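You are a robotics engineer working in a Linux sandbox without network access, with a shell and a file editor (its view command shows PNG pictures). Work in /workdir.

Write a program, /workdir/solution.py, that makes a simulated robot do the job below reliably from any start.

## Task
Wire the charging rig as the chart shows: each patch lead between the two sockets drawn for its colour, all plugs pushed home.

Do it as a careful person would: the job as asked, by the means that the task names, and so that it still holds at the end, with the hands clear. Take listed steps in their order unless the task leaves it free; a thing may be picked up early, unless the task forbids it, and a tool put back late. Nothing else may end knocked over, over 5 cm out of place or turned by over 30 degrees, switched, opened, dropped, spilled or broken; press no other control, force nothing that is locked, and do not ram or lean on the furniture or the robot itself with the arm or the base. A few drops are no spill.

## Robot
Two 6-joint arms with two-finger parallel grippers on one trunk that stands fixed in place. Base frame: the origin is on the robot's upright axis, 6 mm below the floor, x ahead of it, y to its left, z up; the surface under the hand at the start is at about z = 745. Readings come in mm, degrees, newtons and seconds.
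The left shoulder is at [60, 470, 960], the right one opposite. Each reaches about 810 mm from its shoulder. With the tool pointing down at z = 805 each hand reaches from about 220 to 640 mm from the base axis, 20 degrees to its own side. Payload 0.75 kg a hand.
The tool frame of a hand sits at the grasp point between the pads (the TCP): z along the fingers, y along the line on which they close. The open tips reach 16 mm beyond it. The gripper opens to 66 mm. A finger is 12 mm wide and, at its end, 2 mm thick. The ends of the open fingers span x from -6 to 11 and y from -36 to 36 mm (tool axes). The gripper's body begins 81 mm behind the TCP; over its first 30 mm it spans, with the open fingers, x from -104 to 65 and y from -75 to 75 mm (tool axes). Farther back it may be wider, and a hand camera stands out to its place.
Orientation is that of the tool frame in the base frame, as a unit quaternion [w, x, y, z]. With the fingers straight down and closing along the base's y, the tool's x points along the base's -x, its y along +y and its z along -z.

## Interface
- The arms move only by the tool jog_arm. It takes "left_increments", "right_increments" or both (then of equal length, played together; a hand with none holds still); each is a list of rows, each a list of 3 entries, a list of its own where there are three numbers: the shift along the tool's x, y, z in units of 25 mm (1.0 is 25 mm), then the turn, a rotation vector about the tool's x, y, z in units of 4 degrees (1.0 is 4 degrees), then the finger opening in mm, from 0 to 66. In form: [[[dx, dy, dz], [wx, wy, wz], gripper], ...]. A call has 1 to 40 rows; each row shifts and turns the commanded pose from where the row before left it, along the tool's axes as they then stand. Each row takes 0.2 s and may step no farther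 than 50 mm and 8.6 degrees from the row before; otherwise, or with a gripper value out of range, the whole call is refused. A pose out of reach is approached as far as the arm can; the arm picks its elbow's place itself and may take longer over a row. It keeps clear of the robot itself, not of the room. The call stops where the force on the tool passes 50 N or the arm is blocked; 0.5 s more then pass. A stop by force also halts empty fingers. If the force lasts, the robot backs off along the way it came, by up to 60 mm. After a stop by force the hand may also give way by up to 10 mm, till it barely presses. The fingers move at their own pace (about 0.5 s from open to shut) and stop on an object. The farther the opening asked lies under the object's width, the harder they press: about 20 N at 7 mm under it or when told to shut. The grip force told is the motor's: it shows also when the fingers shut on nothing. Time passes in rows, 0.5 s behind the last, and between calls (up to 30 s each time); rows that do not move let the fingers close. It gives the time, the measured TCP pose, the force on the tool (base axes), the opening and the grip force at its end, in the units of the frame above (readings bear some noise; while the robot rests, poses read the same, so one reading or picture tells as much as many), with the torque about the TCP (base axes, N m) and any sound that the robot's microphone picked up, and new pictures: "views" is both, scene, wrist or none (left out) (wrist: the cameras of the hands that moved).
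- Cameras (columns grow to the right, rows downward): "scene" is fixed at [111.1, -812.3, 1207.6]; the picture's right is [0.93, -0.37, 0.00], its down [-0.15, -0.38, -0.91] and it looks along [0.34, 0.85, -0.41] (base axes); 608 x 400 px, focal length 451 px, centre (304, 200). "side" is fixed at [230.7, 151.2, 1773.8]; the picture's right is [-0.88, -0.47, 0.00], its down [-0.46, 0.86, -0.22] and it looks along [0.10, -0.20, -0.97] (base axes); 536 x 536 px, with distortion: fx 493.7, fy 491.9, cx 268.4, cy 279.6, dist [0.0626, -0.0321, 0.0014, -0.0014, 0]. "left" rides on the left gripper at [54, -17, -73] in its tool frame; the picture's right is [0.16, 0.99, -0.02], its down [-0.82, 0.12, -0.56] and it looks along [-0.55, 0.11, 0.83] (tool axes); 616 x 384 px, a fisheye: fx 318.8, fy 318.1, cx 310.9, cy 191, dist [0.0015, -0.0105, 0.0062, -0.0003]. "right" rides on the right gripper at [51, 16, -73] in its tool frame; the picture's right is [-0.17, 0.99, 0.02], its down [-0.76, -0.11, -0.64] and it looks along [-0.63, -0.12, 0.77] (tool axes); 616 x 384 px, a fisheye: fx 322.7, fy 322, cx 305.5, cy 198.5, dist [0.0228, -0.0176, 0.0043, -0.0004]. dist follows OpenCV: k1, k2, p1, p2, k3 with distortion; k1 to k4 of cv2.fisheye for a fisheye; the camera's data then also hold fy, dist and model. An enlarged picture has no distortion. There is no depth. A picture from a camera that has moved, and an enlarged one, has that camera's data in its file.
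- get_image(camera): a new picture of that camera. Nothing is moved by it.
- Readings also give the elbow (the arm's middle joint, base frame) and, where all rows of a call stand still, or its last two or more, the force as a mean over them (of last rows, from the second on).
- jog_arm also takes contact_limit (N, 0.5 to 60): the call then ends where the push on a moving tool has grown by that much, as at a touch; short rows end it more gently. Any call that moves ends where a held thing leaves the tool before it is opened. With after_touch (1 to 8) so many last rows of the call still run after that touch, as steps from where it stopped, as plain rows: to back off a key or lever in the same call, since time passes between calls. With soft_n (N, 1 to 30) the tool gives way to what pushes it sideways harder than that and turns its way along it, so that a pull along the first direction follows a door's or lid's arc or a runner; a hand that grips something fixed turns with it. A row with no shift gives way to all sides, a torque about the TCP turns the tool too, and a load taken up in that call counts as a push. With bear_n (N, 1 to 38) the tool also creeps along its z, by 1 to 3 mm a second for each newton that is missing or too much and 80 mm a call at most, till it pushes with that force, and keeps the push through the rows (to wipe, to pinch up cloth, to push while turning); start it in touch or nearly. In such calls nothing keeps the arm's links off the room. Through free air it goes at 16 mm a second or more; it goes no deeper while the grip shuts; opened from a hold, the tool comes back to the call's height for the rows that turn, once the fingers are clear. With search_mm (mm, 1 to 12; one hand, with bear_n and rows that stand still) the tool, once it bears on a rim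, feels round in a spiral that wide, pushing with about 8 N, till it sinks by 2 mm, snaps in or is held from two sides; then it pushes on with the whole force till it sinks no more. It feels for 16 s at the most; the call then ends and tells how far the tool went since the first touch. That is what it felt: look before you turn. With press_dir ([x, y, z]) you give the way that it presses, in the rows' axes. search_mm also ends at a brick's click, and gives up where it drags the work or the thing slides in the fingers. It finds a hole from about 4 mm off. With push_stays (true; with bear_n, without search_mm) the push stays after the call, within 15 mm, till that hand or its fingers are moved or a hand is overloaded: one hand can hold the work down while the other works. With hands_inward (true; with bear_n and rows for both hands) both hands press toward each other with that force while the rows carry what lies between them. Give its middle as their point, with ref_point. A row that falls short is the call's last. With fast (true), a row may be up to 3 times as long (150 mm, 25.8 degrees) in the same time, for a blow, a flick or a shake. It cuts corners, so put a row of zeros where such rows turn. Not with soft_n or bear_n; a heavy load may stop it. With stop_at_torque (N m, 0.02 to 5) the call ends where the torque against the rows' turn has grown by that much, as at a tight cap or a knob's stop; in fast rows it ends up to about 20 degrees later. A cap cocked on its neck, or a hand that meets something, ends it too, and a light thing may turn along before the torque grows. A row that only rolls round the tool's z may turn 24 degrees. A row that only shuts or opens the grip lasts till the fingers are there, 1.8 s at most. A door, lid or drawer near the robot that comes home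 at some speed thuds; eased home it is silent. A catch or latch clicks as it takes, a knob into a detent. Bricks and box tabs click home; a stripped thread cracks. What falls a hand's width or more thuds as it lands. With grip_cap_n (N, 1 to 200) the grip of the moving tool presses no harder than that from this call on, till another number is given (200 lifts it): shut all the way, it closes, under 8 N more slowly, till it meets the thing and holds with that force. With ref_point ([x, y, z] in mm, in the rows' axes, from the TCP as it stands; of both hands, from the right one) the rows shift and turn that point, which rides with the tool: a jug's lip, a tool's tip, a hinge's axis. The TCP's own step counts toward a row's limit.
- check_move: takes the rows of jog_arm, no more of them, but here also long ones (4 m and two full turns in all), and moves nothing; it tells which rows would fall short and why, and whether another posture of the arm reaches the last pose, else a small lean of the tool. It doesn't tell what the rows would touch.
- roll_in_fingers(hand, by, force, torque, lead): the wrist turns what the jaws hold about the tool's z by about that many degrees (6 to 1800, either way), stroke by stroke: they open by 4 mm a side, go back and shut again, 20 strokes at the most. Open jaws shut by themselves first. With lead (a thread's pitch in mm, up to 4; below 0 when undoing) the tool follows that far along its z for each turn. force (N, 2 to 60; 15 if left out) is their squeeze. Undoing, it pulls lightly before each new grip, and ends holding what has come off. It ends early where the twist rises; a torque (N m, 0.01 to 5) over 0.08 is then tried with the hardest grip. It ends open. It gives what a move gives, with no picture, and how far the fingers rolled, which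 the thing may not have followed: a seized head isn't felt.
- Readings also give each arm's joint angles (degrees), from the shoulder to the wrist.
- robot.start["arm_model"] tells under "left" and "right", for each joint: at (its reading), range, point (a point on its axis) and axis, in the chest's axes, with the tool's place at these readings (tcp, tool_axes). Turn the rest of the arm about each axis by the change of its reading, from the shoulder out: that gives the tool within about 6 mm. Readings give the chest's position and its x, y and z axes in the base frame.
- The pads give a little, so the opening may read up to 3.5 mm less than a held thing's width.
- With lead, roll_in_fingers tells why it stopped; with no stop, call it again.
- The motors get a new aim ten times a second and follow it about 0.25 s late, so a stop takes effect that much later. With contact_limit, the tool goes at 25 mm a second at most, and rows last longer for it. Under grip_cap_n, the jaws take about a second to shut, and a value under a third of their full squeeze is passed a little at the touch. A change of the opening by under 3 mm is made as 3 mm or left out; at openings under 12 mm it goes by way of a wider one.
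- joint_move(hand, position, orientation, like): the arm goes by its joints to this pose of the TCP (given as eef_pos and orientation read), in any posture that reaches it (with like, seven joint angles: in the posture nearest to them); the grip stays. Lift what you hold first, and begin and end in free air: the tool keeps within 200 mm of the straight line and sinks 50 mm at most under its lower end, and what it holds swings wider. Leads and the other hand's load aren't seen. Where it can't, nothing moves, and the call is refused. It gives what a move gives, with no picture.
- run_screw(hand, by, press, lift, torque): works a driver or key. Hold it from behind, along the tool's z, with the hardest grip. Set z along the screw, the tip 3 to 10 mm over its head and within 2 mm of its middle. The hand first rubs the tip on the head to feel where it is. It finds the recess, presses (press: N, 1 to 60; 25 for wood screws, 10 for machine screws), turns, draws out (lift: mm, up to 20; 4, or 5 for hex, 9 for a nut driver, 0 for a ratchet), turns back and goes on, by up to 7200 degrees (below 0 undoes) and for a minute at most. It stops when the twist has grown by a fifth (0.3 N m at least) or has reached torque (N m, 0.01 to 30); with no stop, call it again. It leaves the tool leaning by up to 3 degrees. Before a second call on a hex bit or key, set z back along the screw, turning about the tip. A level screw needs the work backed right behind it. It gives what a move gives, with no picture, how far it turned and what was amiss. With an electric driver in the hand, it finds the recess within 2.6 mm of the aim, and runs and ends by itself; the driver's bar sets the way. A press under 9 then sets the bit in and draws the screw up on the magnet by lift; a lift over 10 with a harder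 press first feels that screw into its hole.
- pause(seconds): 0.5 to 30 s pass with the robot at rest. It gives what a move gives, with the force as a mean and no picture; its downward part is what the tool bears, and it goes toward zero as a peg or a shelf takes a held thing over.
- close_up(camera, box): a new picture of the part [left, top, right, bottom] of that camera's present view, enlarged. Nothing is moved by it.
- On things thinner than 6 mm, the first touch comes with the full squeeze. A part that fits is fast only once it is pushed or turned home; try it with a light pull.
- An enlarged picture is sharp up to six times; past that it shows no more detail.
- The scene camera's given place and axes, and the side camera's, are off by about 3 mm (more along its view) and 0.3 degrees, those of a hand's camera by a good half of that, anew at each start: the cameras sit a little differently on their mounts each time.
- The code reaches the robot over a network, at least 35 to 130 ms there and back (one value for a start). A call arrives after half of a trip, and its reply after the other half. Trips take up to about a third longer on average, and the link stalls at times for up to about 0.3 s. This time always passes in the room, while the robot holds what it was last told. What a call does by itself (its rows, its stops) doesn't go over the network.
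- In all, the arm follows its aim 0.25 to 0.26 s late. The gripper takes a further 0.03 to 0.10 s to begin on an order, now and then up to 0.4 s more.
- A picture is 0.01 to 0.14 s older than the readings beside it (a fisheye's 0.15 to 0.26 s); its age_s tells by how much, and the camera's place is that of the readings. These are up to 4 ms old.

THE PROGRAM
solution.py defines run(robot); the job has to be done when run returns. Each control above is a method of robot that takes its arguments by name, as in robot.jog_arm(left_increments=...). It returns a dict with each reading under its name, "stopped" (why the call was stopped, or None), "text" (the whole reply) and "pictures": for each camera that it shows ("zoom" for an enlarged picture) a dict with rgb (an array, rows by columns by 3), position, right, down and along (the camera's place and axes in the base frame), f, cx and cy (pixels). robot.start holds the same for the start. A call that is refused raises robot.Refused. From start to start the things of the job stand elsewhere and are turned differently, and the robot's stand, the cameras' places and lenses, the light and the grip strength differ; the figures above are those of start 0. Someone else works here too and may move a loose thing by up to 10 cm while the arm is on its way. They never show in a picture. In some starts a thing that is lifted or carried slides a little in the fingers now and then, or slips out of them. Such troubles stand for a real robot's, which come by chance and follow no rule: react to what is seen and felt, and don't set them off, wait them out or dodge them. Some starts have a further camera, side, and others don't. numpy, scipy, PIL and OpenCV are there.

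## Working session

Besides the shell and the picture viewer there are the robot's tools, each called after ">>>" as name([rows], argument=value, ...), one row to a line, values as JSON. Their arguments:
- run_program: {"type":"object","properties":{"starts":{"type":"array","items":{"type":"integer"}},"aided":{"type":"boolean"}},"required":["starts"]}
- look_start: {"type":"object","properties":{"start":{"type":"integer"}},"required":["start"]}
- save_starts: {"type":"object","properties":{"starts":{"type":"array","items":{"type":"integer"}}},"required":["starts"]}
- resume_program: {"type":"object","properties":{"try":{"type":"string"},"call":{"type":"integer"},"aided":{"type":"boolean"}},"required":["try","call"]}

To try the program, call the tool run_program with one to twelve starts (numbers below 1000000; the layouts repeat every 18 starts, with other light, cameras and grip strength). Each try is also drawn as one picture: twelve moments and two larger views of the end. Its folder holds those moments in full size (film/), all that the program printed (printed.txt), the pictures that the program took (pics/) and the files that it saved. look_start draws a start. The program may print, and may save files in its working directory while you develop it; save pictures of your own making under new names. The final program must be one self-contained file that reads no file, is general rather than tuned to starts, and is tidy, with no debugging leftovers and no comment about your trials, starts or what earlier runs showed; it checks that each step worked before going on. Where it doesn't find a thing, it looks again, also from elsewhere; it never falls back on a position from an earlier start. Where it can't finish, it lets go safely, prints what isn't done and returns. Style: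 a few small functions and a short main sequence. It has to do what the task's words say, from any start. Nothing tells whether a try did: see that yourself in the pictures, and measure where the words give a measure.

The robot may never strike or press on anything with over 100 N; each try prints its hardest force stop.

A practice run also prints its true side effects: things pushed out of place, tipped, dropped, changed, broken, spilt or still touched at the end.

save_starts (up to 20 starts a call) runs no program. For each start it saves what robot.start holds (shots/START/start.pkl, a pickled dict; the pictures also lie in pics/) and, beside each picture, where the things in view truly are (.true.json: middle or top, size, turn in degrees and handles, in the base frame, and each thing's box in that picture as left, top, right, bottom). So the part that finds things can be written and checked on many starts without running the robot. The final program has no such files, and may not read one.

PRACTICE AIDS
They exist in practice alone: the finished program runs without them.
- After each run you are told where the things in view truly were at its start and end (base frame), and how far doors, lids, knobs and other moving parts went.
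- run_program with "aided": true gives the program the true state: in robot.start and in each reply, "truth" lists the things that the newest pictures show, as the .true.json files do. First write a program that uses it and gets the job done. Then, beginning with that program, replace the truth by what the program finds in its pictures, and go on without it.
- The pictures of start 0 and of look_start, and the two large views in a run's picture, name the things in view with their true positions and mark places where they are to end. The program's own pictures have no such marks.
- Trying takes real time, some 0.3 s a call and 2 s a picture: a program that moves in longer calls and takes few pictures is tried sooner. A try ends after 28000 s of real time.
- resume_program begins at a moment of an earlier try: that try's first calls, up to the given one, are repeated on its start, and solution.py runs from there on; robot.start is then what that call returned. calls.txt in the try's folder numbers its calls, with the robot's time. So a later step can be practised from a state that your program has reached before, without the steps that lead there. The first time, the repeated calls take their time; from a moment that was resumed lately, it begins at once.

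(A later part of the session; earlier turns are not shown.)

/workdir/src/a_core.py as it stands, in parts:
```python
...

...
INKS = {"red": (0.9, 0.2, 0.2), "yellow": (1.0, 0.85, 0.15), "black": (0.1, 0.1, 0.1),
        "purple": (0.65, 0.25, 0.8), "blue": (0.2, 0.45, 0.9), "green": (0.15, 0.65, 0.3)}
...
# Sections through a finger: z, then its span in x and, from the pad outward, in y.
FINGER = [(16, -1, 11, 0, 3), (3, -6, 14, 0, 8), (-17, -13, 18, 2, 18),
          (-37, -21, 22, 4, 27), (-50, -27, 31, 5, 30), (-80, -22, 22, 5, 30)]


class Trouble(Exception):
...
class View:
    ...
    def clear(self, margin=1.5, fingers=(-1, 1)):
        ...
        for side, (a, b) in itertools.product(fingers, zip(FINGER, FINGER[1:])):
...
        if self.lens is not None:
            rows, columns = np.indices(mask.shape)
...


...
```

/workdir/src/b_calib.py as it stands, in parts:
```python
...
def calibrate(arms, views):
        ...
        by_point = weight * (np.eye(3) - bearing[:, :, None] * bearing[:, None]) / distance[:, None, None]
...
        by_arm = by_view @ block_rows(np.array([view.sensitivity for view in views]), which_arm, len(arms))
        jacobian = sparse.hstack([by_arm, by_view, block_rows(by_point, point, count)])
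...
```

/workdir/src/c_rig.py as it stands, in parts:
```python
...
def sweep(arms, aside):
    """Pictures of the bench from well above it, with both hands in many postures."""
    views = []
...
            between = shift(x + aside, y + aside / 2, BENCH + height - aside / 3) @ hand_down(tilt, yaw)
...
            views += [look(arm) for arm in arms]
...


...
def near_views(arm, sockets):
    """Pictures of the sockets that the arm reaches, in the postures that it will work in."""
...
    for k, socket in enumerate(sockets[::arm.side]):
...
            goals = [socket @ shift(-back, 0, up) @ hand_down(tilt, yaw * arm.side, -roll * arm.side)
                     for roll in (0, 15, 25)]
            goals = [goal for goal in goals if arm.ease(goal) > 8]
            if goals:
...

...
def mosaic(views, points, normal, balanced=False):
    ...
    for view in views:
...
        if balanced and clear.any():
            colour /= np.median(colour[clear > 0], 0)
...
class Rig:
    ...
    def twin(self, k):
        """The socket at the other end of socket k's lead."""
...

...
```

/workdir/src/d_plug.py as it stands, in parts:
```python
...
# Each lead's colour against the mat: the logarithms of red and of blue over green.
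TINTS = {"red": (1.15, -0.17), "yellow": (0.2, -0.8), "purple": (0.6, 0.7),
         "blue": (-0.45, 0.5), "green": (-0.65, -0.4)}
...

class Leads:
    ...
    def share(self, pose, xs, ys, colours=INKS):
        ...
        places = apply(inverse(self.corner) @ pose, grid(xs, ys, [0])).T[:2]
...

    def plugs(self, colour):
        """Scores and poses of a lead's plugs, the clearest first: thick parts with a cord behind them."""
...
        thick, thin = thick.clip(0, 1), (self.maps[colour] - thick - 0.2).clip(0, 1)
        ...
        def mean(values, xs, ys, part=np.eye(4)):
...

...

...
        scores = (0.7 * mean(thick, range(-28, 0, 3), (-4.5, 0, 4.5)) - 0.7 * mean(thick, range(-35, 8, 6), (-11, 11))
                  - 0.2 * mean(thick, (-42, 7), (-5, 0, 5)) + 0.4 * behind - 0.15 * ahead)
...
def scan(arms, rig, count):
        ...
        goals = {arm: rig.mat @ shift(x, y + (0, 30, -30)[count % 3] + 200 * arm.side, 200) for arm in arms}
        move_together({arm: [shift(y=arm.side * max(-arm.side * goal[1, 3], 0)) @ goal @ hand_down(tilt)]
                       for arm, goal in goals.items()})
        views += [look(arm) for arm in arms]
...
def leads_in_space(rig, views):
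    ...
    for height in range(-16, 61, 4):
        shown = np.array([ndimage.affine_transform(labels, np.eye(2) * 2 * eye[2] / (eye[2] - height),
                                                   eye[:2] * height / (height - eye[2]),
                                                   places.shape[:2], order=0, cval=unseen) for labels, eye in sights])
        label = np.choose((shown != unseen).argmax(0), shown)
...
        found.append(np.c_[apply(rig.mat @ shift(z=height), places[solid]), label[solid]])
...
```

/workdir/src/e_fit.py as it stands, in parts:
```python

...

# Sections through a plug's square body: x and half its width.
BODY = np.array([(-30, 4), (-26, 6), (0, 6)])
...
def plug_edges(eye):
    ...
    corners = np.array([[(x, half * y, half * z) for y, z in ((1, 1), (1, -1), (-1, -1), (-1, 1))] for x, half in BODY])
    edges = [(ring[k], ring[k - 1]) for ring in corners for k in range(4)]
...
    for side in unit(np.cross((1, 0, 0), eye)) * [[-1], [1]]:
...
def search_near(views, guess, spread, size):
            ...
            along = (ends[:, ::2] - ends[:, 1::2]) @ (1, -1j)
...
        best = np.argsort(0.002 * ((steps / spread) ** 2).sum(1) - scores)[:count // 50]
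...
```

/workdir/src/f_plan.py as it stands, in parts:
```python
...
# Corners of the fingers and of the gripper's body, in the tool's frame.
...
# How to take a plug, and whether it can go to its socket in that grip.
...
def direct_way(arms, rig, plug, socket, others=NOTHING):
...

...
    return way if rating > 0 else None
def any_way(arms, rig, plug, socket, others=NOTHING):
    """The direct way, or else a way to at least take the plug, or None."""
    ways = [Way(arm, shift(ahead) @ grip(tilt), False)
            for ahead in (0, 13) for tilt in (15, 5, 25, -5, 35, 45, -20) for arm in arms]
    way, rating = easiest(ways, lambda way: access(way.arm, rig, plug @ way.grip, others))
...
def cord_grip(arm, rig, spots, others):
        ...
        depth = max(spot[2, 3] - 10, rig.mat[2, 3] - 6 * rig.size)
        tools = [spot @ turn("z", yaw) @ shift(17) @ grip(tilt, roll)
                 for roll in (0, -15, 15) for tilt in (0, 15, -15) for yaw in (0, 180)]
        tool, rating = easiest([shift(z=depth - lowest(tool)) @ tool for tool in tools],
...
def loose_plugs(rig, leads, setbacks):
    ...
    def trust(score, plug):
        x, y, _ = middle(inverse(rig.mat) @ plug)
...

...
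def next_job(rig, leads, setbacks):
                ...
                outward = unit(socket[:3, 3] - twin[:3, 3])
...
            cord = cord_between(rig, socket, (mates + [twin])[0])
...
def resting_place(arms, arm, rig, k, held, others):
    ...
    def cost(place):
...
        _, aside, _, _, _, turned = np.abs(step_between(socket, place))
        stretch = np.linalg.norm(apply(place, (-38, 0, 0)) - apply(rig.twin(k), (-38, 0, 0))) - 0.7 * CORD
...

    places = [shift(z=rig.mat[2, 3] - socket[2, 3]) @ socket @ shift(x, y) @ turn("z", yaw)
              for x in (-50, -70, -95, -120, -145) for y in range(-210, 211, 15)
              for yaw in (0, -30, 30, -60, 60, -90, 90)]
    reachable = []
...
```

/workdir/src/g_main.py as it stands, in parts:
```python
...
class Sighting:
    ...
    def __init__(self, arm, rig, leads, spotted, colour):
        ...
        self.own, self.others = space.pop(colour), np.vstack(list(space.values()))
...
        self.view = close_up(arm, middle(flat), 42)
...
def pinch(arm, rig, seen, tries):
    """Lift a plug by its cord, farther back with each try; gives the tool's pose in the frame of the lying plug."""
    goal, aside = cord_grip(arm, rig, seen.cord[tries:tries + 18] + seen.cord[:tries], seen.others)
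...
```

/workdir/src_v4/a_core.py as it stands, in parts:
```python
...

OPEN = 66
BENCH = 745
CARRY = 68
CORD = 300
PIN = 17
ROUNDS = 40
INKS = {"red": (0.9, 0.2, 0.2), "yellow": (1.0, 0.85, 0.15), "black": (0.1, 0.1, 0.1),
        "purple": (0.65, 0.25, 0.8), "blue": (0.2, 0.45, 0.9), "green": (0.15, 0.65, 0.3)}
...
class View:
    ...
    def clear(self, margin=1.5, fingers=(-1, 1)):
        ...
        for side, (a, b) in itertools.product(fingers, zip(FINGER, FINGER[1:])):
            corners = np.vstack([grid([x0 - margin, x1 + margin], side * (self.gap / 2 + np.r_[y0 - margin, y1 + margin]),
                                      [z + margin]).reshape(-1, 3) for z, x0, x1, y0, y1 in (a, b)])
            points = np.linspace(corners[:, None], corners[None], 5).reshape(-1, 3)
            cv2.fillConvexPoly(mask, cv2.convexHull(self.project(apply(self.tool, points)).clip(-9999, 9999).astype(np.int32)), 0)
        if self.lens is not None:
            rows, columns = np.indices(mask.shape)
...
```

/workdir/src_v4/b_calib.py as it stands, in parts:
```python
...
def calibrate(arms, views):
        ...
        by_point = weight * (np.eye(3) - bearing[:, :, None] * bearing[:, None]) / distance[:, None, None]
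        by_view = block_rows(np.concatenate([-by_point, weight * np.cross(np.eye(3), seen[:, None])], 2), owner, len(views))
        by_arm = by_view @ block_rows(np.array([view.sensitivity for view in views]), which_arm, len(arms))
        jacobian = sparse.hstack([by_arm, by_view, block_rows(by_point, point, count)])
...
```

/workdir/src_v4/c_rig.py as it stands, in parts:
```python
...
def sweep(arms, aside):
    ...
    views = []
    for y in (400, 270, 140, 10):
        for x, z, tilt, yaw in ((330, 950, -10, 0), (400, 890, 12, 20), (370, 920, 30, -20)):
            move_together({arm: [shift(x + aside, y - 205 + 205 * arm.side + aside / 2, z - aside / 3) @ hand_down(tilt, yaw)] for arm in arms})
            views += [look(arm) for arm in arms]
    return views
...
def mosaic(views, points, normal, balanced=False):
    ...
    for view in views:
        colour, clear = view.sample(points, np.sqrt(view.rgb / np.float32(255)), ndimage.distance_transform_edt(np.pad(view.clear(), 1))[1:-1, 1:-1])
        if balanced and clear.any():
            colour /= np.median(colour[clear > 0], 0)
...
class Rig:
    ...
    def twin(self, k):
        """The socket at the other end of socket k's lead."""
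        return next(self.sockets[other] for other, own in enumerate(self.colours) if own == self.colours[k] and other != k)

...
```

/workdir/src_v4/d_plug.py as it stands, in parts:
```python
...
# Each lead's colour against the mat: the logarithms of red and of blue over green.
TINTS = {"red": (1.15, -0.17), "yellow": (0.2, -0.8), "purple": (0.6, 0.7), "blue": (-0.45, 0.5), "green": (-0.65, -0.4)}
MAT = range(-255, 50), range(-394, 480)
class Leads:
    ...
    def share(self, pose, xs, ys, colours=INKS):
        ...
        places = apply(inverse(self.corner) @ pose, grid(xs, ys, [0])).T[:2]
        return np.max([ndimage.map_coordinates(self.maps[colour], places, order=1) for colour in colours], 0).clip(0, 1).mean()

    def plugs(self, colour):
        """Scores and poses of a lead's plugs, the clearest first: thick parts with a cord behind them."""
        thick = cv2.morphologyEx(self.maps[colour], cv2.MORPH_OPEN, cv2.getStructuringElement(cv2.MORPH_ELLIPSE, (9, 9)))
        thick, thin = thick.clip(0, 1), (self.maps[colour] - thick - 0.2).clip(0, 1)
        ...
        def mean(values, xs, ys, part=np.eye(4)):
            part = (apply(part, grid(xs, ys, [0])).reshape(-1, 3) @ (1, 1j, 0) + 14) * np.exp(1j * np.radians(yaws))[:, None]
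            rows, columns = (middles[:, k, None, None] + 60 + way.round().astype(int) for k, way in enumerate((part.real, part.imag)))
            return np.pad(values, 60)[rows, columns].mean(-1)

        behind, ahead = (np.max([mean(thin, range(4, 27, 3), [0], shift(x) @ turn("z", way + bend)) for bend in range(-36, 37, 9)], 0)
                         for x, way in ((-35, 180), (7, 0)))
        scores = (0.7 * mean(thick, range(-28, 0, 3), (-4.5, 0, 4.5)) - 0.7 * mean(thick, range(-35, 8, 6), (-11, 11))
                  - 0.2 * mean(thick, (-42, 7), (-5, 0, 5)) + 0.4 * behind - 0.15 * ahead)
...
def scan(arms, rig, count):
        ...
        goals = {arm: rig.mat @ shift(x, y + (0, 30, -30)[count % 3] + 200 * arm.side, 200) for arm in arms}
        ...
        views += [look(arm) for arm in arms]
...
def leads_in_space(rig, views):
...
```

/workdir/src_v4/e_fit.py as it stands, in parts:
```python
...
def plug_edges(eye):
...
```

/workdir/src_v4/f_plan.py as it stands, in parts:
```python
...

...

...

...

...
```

```bash
cd /workdir && cp solution.py tmp/before.py && python - <<'E'
from ed import sub
A,B,C,D,Ee,F,G='a_core.py b_calib.py c_rig.py d_plug.py e_fit.py f_plan.py g_main.py'.split()
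sub(A,'''OPEN = 66
BENCH = 745
CARRY = 68
CORD = 300
PIN = 17
ROUNDS = 40
''','''OPEN, AJAR, NARROW = 66, 21, 15  # openings of the fingers: full, for a plug, for a cord
BENCH = 745  # rough height of the bench
CARRY = 68  # height over the mat at which plugs are carried
CORD, PIN = 300, 17  # lengths of a lead's cord and of a plug's pin
ROUNDS = 40  # attempts allowed for the twelve plugs together
''')
sub(A,'''JOINTS = [0, 1, 3, 4, 5, 6]
STIFFNESS = np.array([140, 500, 350, 70, 350, 12]) * 1000
''','''JOINTS = [0, 1, 3, 4, 5, 6]  # the joints that move, among the seven that are read
STIFFNESS = np.array([140, 500, 350, 70, 350, 12]) * 1000  # N mm per radian
# Sections through a finger: z, then its span in x and, from the pad outward, in y.
FINGER = [(16, -1, 11, 0, 3), (3, -6, 14, 0, 8), (-17, -13, 18, 2, 18),
          (-37, -21, 22, 4, 27), (-50, -27, 31, 5, 30), (-80, -22, 22, 5, 30)]
''')
sub(A,'''# Sections through a finger: z, then its span in x and, from the pad outward, in y.
FINGER = [(16, -1, 11, 0, 3), (3, -6, 14, 0, 8), (-17, -13, 18, 2, 18), (-37, -21, 22, 4, 27), (-50, -27, 31, 5, 30), (-80, -22, 22, 5, 30)]


''','')
sub(A,'''            corners = np.vstack([grid([x0 - margin, x1 + margin], side * (self.gap / 2 + np.r_[y0 - margin, y1 + margin]),
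                                      [z + margin]).reshape(-1, 3) for z, x0, x1, y0, y1 in (a, b)])
            points = np.linspace(corners[:, None], corners[None], 5).reshape(-1, 3)
            cv2.fillConvexPoly(mask, cv2.convexHull(self.project(apply(self.tool, points)).clip(-9999, 9999).astype(np.int32)), 0)
''','''            corners = np.array([(x, side * (self.gap / 2 + y), z + margin) for z, x0, x1, y0, y1 in (a, b)
                                for x in (x0 - margin, x1 + margin) for y in (y0 - margin, y1 + margin)])
            points = apply(self.tool, np.linspace(corners[:, None], corners[None], 5).reshape(-1, 3))
            cv2.fillConvexPoly(mask, cv2.convexHull(self.project(points).clip(-9999, 9999).astype(np.int32)), 0)
''')
sub(B,'''        by_view = block_rows(np.concatenate([-by_point, weight * np.cross(np.eye(3), seen[:, None])], 2), owner, len(views))
''','''        by_turn = weight * np.cross(np.eye(3), seen[:, None])
        by_view = block_rows(np.concatenate([-by_point, by_turn], 2), owner, len(views))
''')
sub(C,'''            move_together({arm: [shift(x + aside, y - 205 + 205 * arm.side + aside / 2, z - aside / 3) @ hand_down(tilt, yaw)] for arm in arms})
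''','''            between = shift(x + aside, y - 205 + aside / 2, z - aside / 3) @ hand_down(tilt, yaw)
            move_together({arm: [shift(y=205 * arm.side) @ between] for arm in arms})
''')
sub(C,'''    for y in (400, 270, 140, 10):
        for x, z, tilt, yaw in ((330, 950, -10, 0), (400, 890, 12, 20), (370, 920, 30, -20)):
            between = shift(x + aside, y - 205 + aside / 2, z - aside / 3)''','''    for y in (195, 65, -65, -195):
        for x, height, tilt, yaw in ((330, 205, -10, 0), (400, 145, 12, 20), (370, 175, 30, -20)):
            between = shift(x + aside, y + aside / 2, BENCH + height - aside / 3)''')
sub(C,'''    views = []
    for k, socket in enumerate(sockets[::arm.side]):
        for back, up, tilt, yaw in ((70, 35, 20, 0), (110, 70, 5, -25))[k % 2], ((90, 50, 35, -25), (80, 60, 25, 20))[k % 2]:
            goals = [socket @ shift(-back, 0, up) @ hand_down(tilt, yaw * arm.side, -roll * arm.side) for roll in (0, 15, 25)]
''','''    views, stances = [], [(70, 35, 20, 0), (110, 70, 5, -25), (90, 50, 35, -25), (80, 60, 25, 20)]
    for k, socket in enumerate(sockets[::arm.side]):
        for back, up, tilt, yaw in stances[k % 2::2]:
            goals = [socket @ shift(-back, 0, up) @ hand_down(tilt, yaw * arm.side, -roll * arm.side)
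                     for roll in (0, 15, 25)]
''')
sub(C,'''        colour, clear = view.sample(points, np.sqrt(view.rgb / np.float32(255)), ndimage.distance_transform_edt(np.pad(view.clear(), 1))[1:-1, 1:-1])
''','''        from_edge = ndimage.distance_transform_edt(np.pad(view.clear(), 1))[1:-1, 1:-1]
        colour, clear = view.sample(points, np.sqrt(view.rgb / np.float32(255)), from_edge)
''')
sub(C,'''        return next(self.sockets[other] for other, own in enumerate(self.colours) if own == self.colours[k] and other != k)''','''        return next(self.sockets[j] for j, own in enumerate(self.colours) if own == self.colours[k] and j != k)''')
sub(D,'''"purple": (0.6, 0.7), "blue"''','''"purple": (0.6, 0.7),
         "blue"''')
sub(D,'''MAT = range(-255, 50), range(-394, 480)''','''MAT = range(-255, 50), range(-394, 480)  # where leads are sought, from the middle of the rig's front''')
sub(D,'''        return np.max([ndimage.map_coordinates(self.maps[colour], places, order=1) for colour in colours], 0).clip(0, 1).mean()''','''        values = [ndimage.map_coordinates(self.maps[colour], places, order=1) for colour in colours]
        return np.max(values, 0).clip(0, 1).mean()''')
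sub(D,'''        thick = cv2.morphologyEx(self.maps[colour], cv2.MORPH_OPEN, cv2.getStructuringElement(cv2.MORPH_ELLIPSE, (9, 9)))''','''        disc = cv2.getStructuringElement(cv2.MORPH_ELLIPSE, (9, 9))
        thick = cv2.morphologyEx(self.maps[colour], cv2.MORPH_OPEN, disc)''')
sub(D,'''            part = (apply(part, grid(xs, ys, [0])).reshape(-1, 3) @ (1, 1j, 0) + 14) * np.exp(1j * np.radians(yaws))[:, None]
            rows, columns = (middles[:, k, None, None] + 60 + way.round().astype(int) for k, way in enumerate((part.real, part.imag)))
            return np.pad(values, 60)[rows, columns].mean(-1)

        behind, ahead = (np.max([mean(thin, range(4, 27, 3), [0], shift(x) @ turn("z", way + bend)) for bend in range(-36, 37, 9)], 0)
                         for x, way in ((-35, 180), (7, 0)))
''','''            places = apply(part, grid(xs, ys, [0])).reshape(-1, 3) @ (1, 1j, 0) + 14
            places = places * np.exp(1j * np.radians(yaws))[:, None]
            rows, columns = middles.T[:, :, None, None] + np.round([places.real, places.imag]).astype(int)[:, None]
            return np.pad(values, 60)[rows + 60, columns + 60].mean(-1)

        def cord(start):
            bends = [start @ turn("z", bend) for bend in range(-36, 37, 9)]
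            return np.max([mean(thin, range(4, 27, 3), [0], bend) for bend in bends], 0)

        behind, ahead = cord(shift(-35) @ turn("z", 180)), cord(shift(7))
''')
sub(D,'''        move_together({arm: [shift(y=arm.side * max(-arm.side * goal[1, 3], 0)) @ goal @ hand_down(tilt)] for arm, goal in goals.items()})''','''        move_together({arm: [shift(y=arm.side * max(-arm.side * goal[1, 3], 0)) @ goal @ hand_down(tilt)]
                       for arm, goal in goals.items()})''')
sub(D,'''        shown = np.array([ndimage.affine_transform(labels, np.eye(2) * 2 * eye[2] / (eye[2] - height), eye[:2] * height / (height - eye[2]),
                                                   places.shape[:2], order=0, cval=unseen) for labels, eye in sights])''','''        shown = np.array([ndimage.affine_transform(labels, np.eye(2) * 2 * eye[2] / (eye[2] - height),
                                                   eye[:2] * height / (height - eye[2]),
                                                   places.shape[:2], order=0, cval=unseen) for labels, eye in sights])''')
sub(D,'''        solid = (label < bare) & (shown != bare).all(0) & (2 * (shown == label).sum(0) > np.maximum((shown != unseen).sum(0), 2))''','''        agreed = 2 * (shown == label).sum(0) > np.maximum((shown != unseen).sum(0), 2)
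        solid = (label < bare) & (shown != bare).all(0) & agreed''')
sub(Ee,'''for k in range(4)] + list(zip(*corners[:2])) + list(zip(*corners[1:]))''','''for k in range(4)]
    edges += [*zip(*corners[:2]), *zip(*corners[1:])]''')
sub(Ee,'''            scores = scores + (ndimage.map_coordinates(field, (row, column), order=1) * (along / np.abs(along)) ** 2).real.mean(1) / len(views)''','''            edges = ndimage.map_coordinates(field, (row, column), order=1)
            scores = scores + (edges * (along / np.abs(along)) ** 2).real.mean(1) / len(views)''')
sub(Ee,'''# Sections through a plug's''','''# ---------------------------------------------------------------- measuring a plug

# Sections through a plug's''')
sub(F,'''AJAR = 21
NARROW = 15
''','')
sub(F,'''OUTLINE = np.vstack([grid((x0, x1), (-AJAR / 2 - y, AJAR / 2 + y), [z]).reshape(-1, 3) for z, x0, x1, _, y in FINGER]
                    + [grid(xs, (-y, y), zs).reshape(-1, 3) for xs, y, zs in (((-37, 32), 76, (-77, -103)), ((-104, 65), 35, (-100, -125)))])''','''OUTLINE = np.vstack([*(grid((x0, x1), (-AJAR / 2 - y, AJAR / 2 + y), [z]).reshape(-1, 3) for z, x0, x1, _, y in FINGER),
                     grid((-37, 32), (-76, 76), (-77, -103)).reshape(-1, 3),
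                     grid((-104, 65), (-35, 35), (-100, -125)).reshape(-1, 3)])''')
sub(F,'''    way, rating = easiest([Way(arm, grip(tilt), True) for arm in nearest_first(arms, plug, socket) for tilt in (26, 22, 18, 32, 40)], rate)''','''    ways = [Way(arm, grip(tilt), True) for arm in nearest_first(arms, plug, socket) for tilt in (26, 22, 18, 32, 40)]
    way, rating = easiest(ways, rate)''')
sub(F,'''grip(tilt), False) for ahead''','''grip(tilt), False)
            for ahead''')
sub(F,'''@ grip(tilt, roll) for roll''','''@ grip(tilt, roll)
                 for roll''')
sub(F,'''        return score - 0.3 * (x > -16 or abs(y) > 400) - 0.2 * sum(isinstance(trouble, NoPlug) for trouble in setbacks.at(plug))''','''        doubts = sum(isinstance(trouble, NoPlug) for trouble in setbacks.at(plug))
        return score - 0.3 * (x > -16 or abs(y) > 400) - 0.2 * doubts''')
sub(F,'''                cost += 0.2 + 3 * sum((middle(pose) - middle(mate)) @ outward < room for pose, room in ((plug, 0), (socket, 20)))''','''                crossed = [(middle(pose) - middle(mate)) @ outward < room for pose, room in ((plug, 0), (socket, 20))]
                cost += 0.2 + 3 * sum(crossed)''')
sub(F,'''        crowding = crowd.query_ball_point(apply(place, grid((-35, -18, 0), [0], [0]))[:, :2], 22, return_length=True).sum()''','''        body = apply(place, grid((-35, -18, 0), [0], [0]))
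        crowding = np.sqrt(crowd.query_ball_point(body[:, :2], 22, return_length=True).sum())''')
sub(F,'''        return 20 * np.sqrt(crowding) + aside / 2 + np.degrees(turned) + apart(place, start) / 2 + 20 * tethered * max(stretch, 0)''','''        return 20 * (crowding + tethered * max(stretch, 0)) + np.degrees(turned) + (aside + apart(place, start)) / 2''')
sub(F,'''for y in range(-210, 211, 15) for yaw''','''for y in range(-210, 211, 15)
              for yaw''')
sub(G,'''        flat = min((plug for _, plug in top.plugs(colour) if apart(plug, spotted) < 40), key=lambda plug: apart(plug, spotted), default=spotted)''','''        near = [plug for _, plug in top.plugs(colour) if apart(plug, spotted) < 40]
        flat = min(near, key=lambda plug: apart(plug, spotted), default=spotted)''')
sub(G,'''gives the tool's pose in the frame of the plug as it will lie."""''','''gives the tool's pose in the frame of the lying plug."""''')
E
./final.sh; grep -nE '^.{121,}$' solution.py
cat > t48.py <<'E'
"""replay a recorded run through a program file; print the size of the differences in its commands"""
from lib import *
ns={}; exec(compile(open(sys.argv[1]).read(),sys.argv[1],'exec'),ns)
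class Chk(Replay):
    def __getattr__(s,name):
        f=Replay.__getattr__(s,name)
        def call(**kw):
            if s.k>=int(sys.argv[3]): raise StopIteration('enough')
            r=f(**kw); s.out.append(kw); return r
        return call
rb=Chk('runs/'+sys.argv[2]); rb.out=[]
try: ns['run'](rb)
except (StopIteration,RuntimeError) as e: print(e)
flat=lambda kw:np.array([x for k in sorted(kw) if k.endswith('ments') for row in kw[k] for x in row[0]+row[1]+[row[2]]]+list(kw.get('box',[])),float)
d=[np.abs(flat(a)-flat(b[1])).max(initial=0) if len(flat(a))==len(flat(b[1])) else 99 for a,b in zip(rb.out,rb.log[1:])]
print(len(d),'calls; first differing:',[(k+1,round(x,4)) for k,x in enumerate(d) if x>1e-3][:5])
E
(timeout 560 python t48.py solution.py 031_start223 700 &  timeout 560 python t48.py tmp/before.py 031_start223 700; wait)
```

```text
unused: ['run']
1309 solution.py
600 calls; first differing: [(241, np.float64(0.9742)), (242, np.float64(0.5)), (244, np.float64(0.2611)), (245, np.float64(0.001)), (247, np.float64(0.1807))]
600 calls; first differing: [(241, np.float64(0.9742)), (242, np.float64(0.5)), (244, np.float64(0.2611)), (245, np.float64(0.001)), (247, np.float64(0.1807))]
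```

```bash
cd /workdir && cp solution.py final_v1.py && rm -rf src_v5 && cp -r src src_v5 && md5sum solution.py
```

```text
5a54072e06f802f17781b291747b0dfa  solution.py
```

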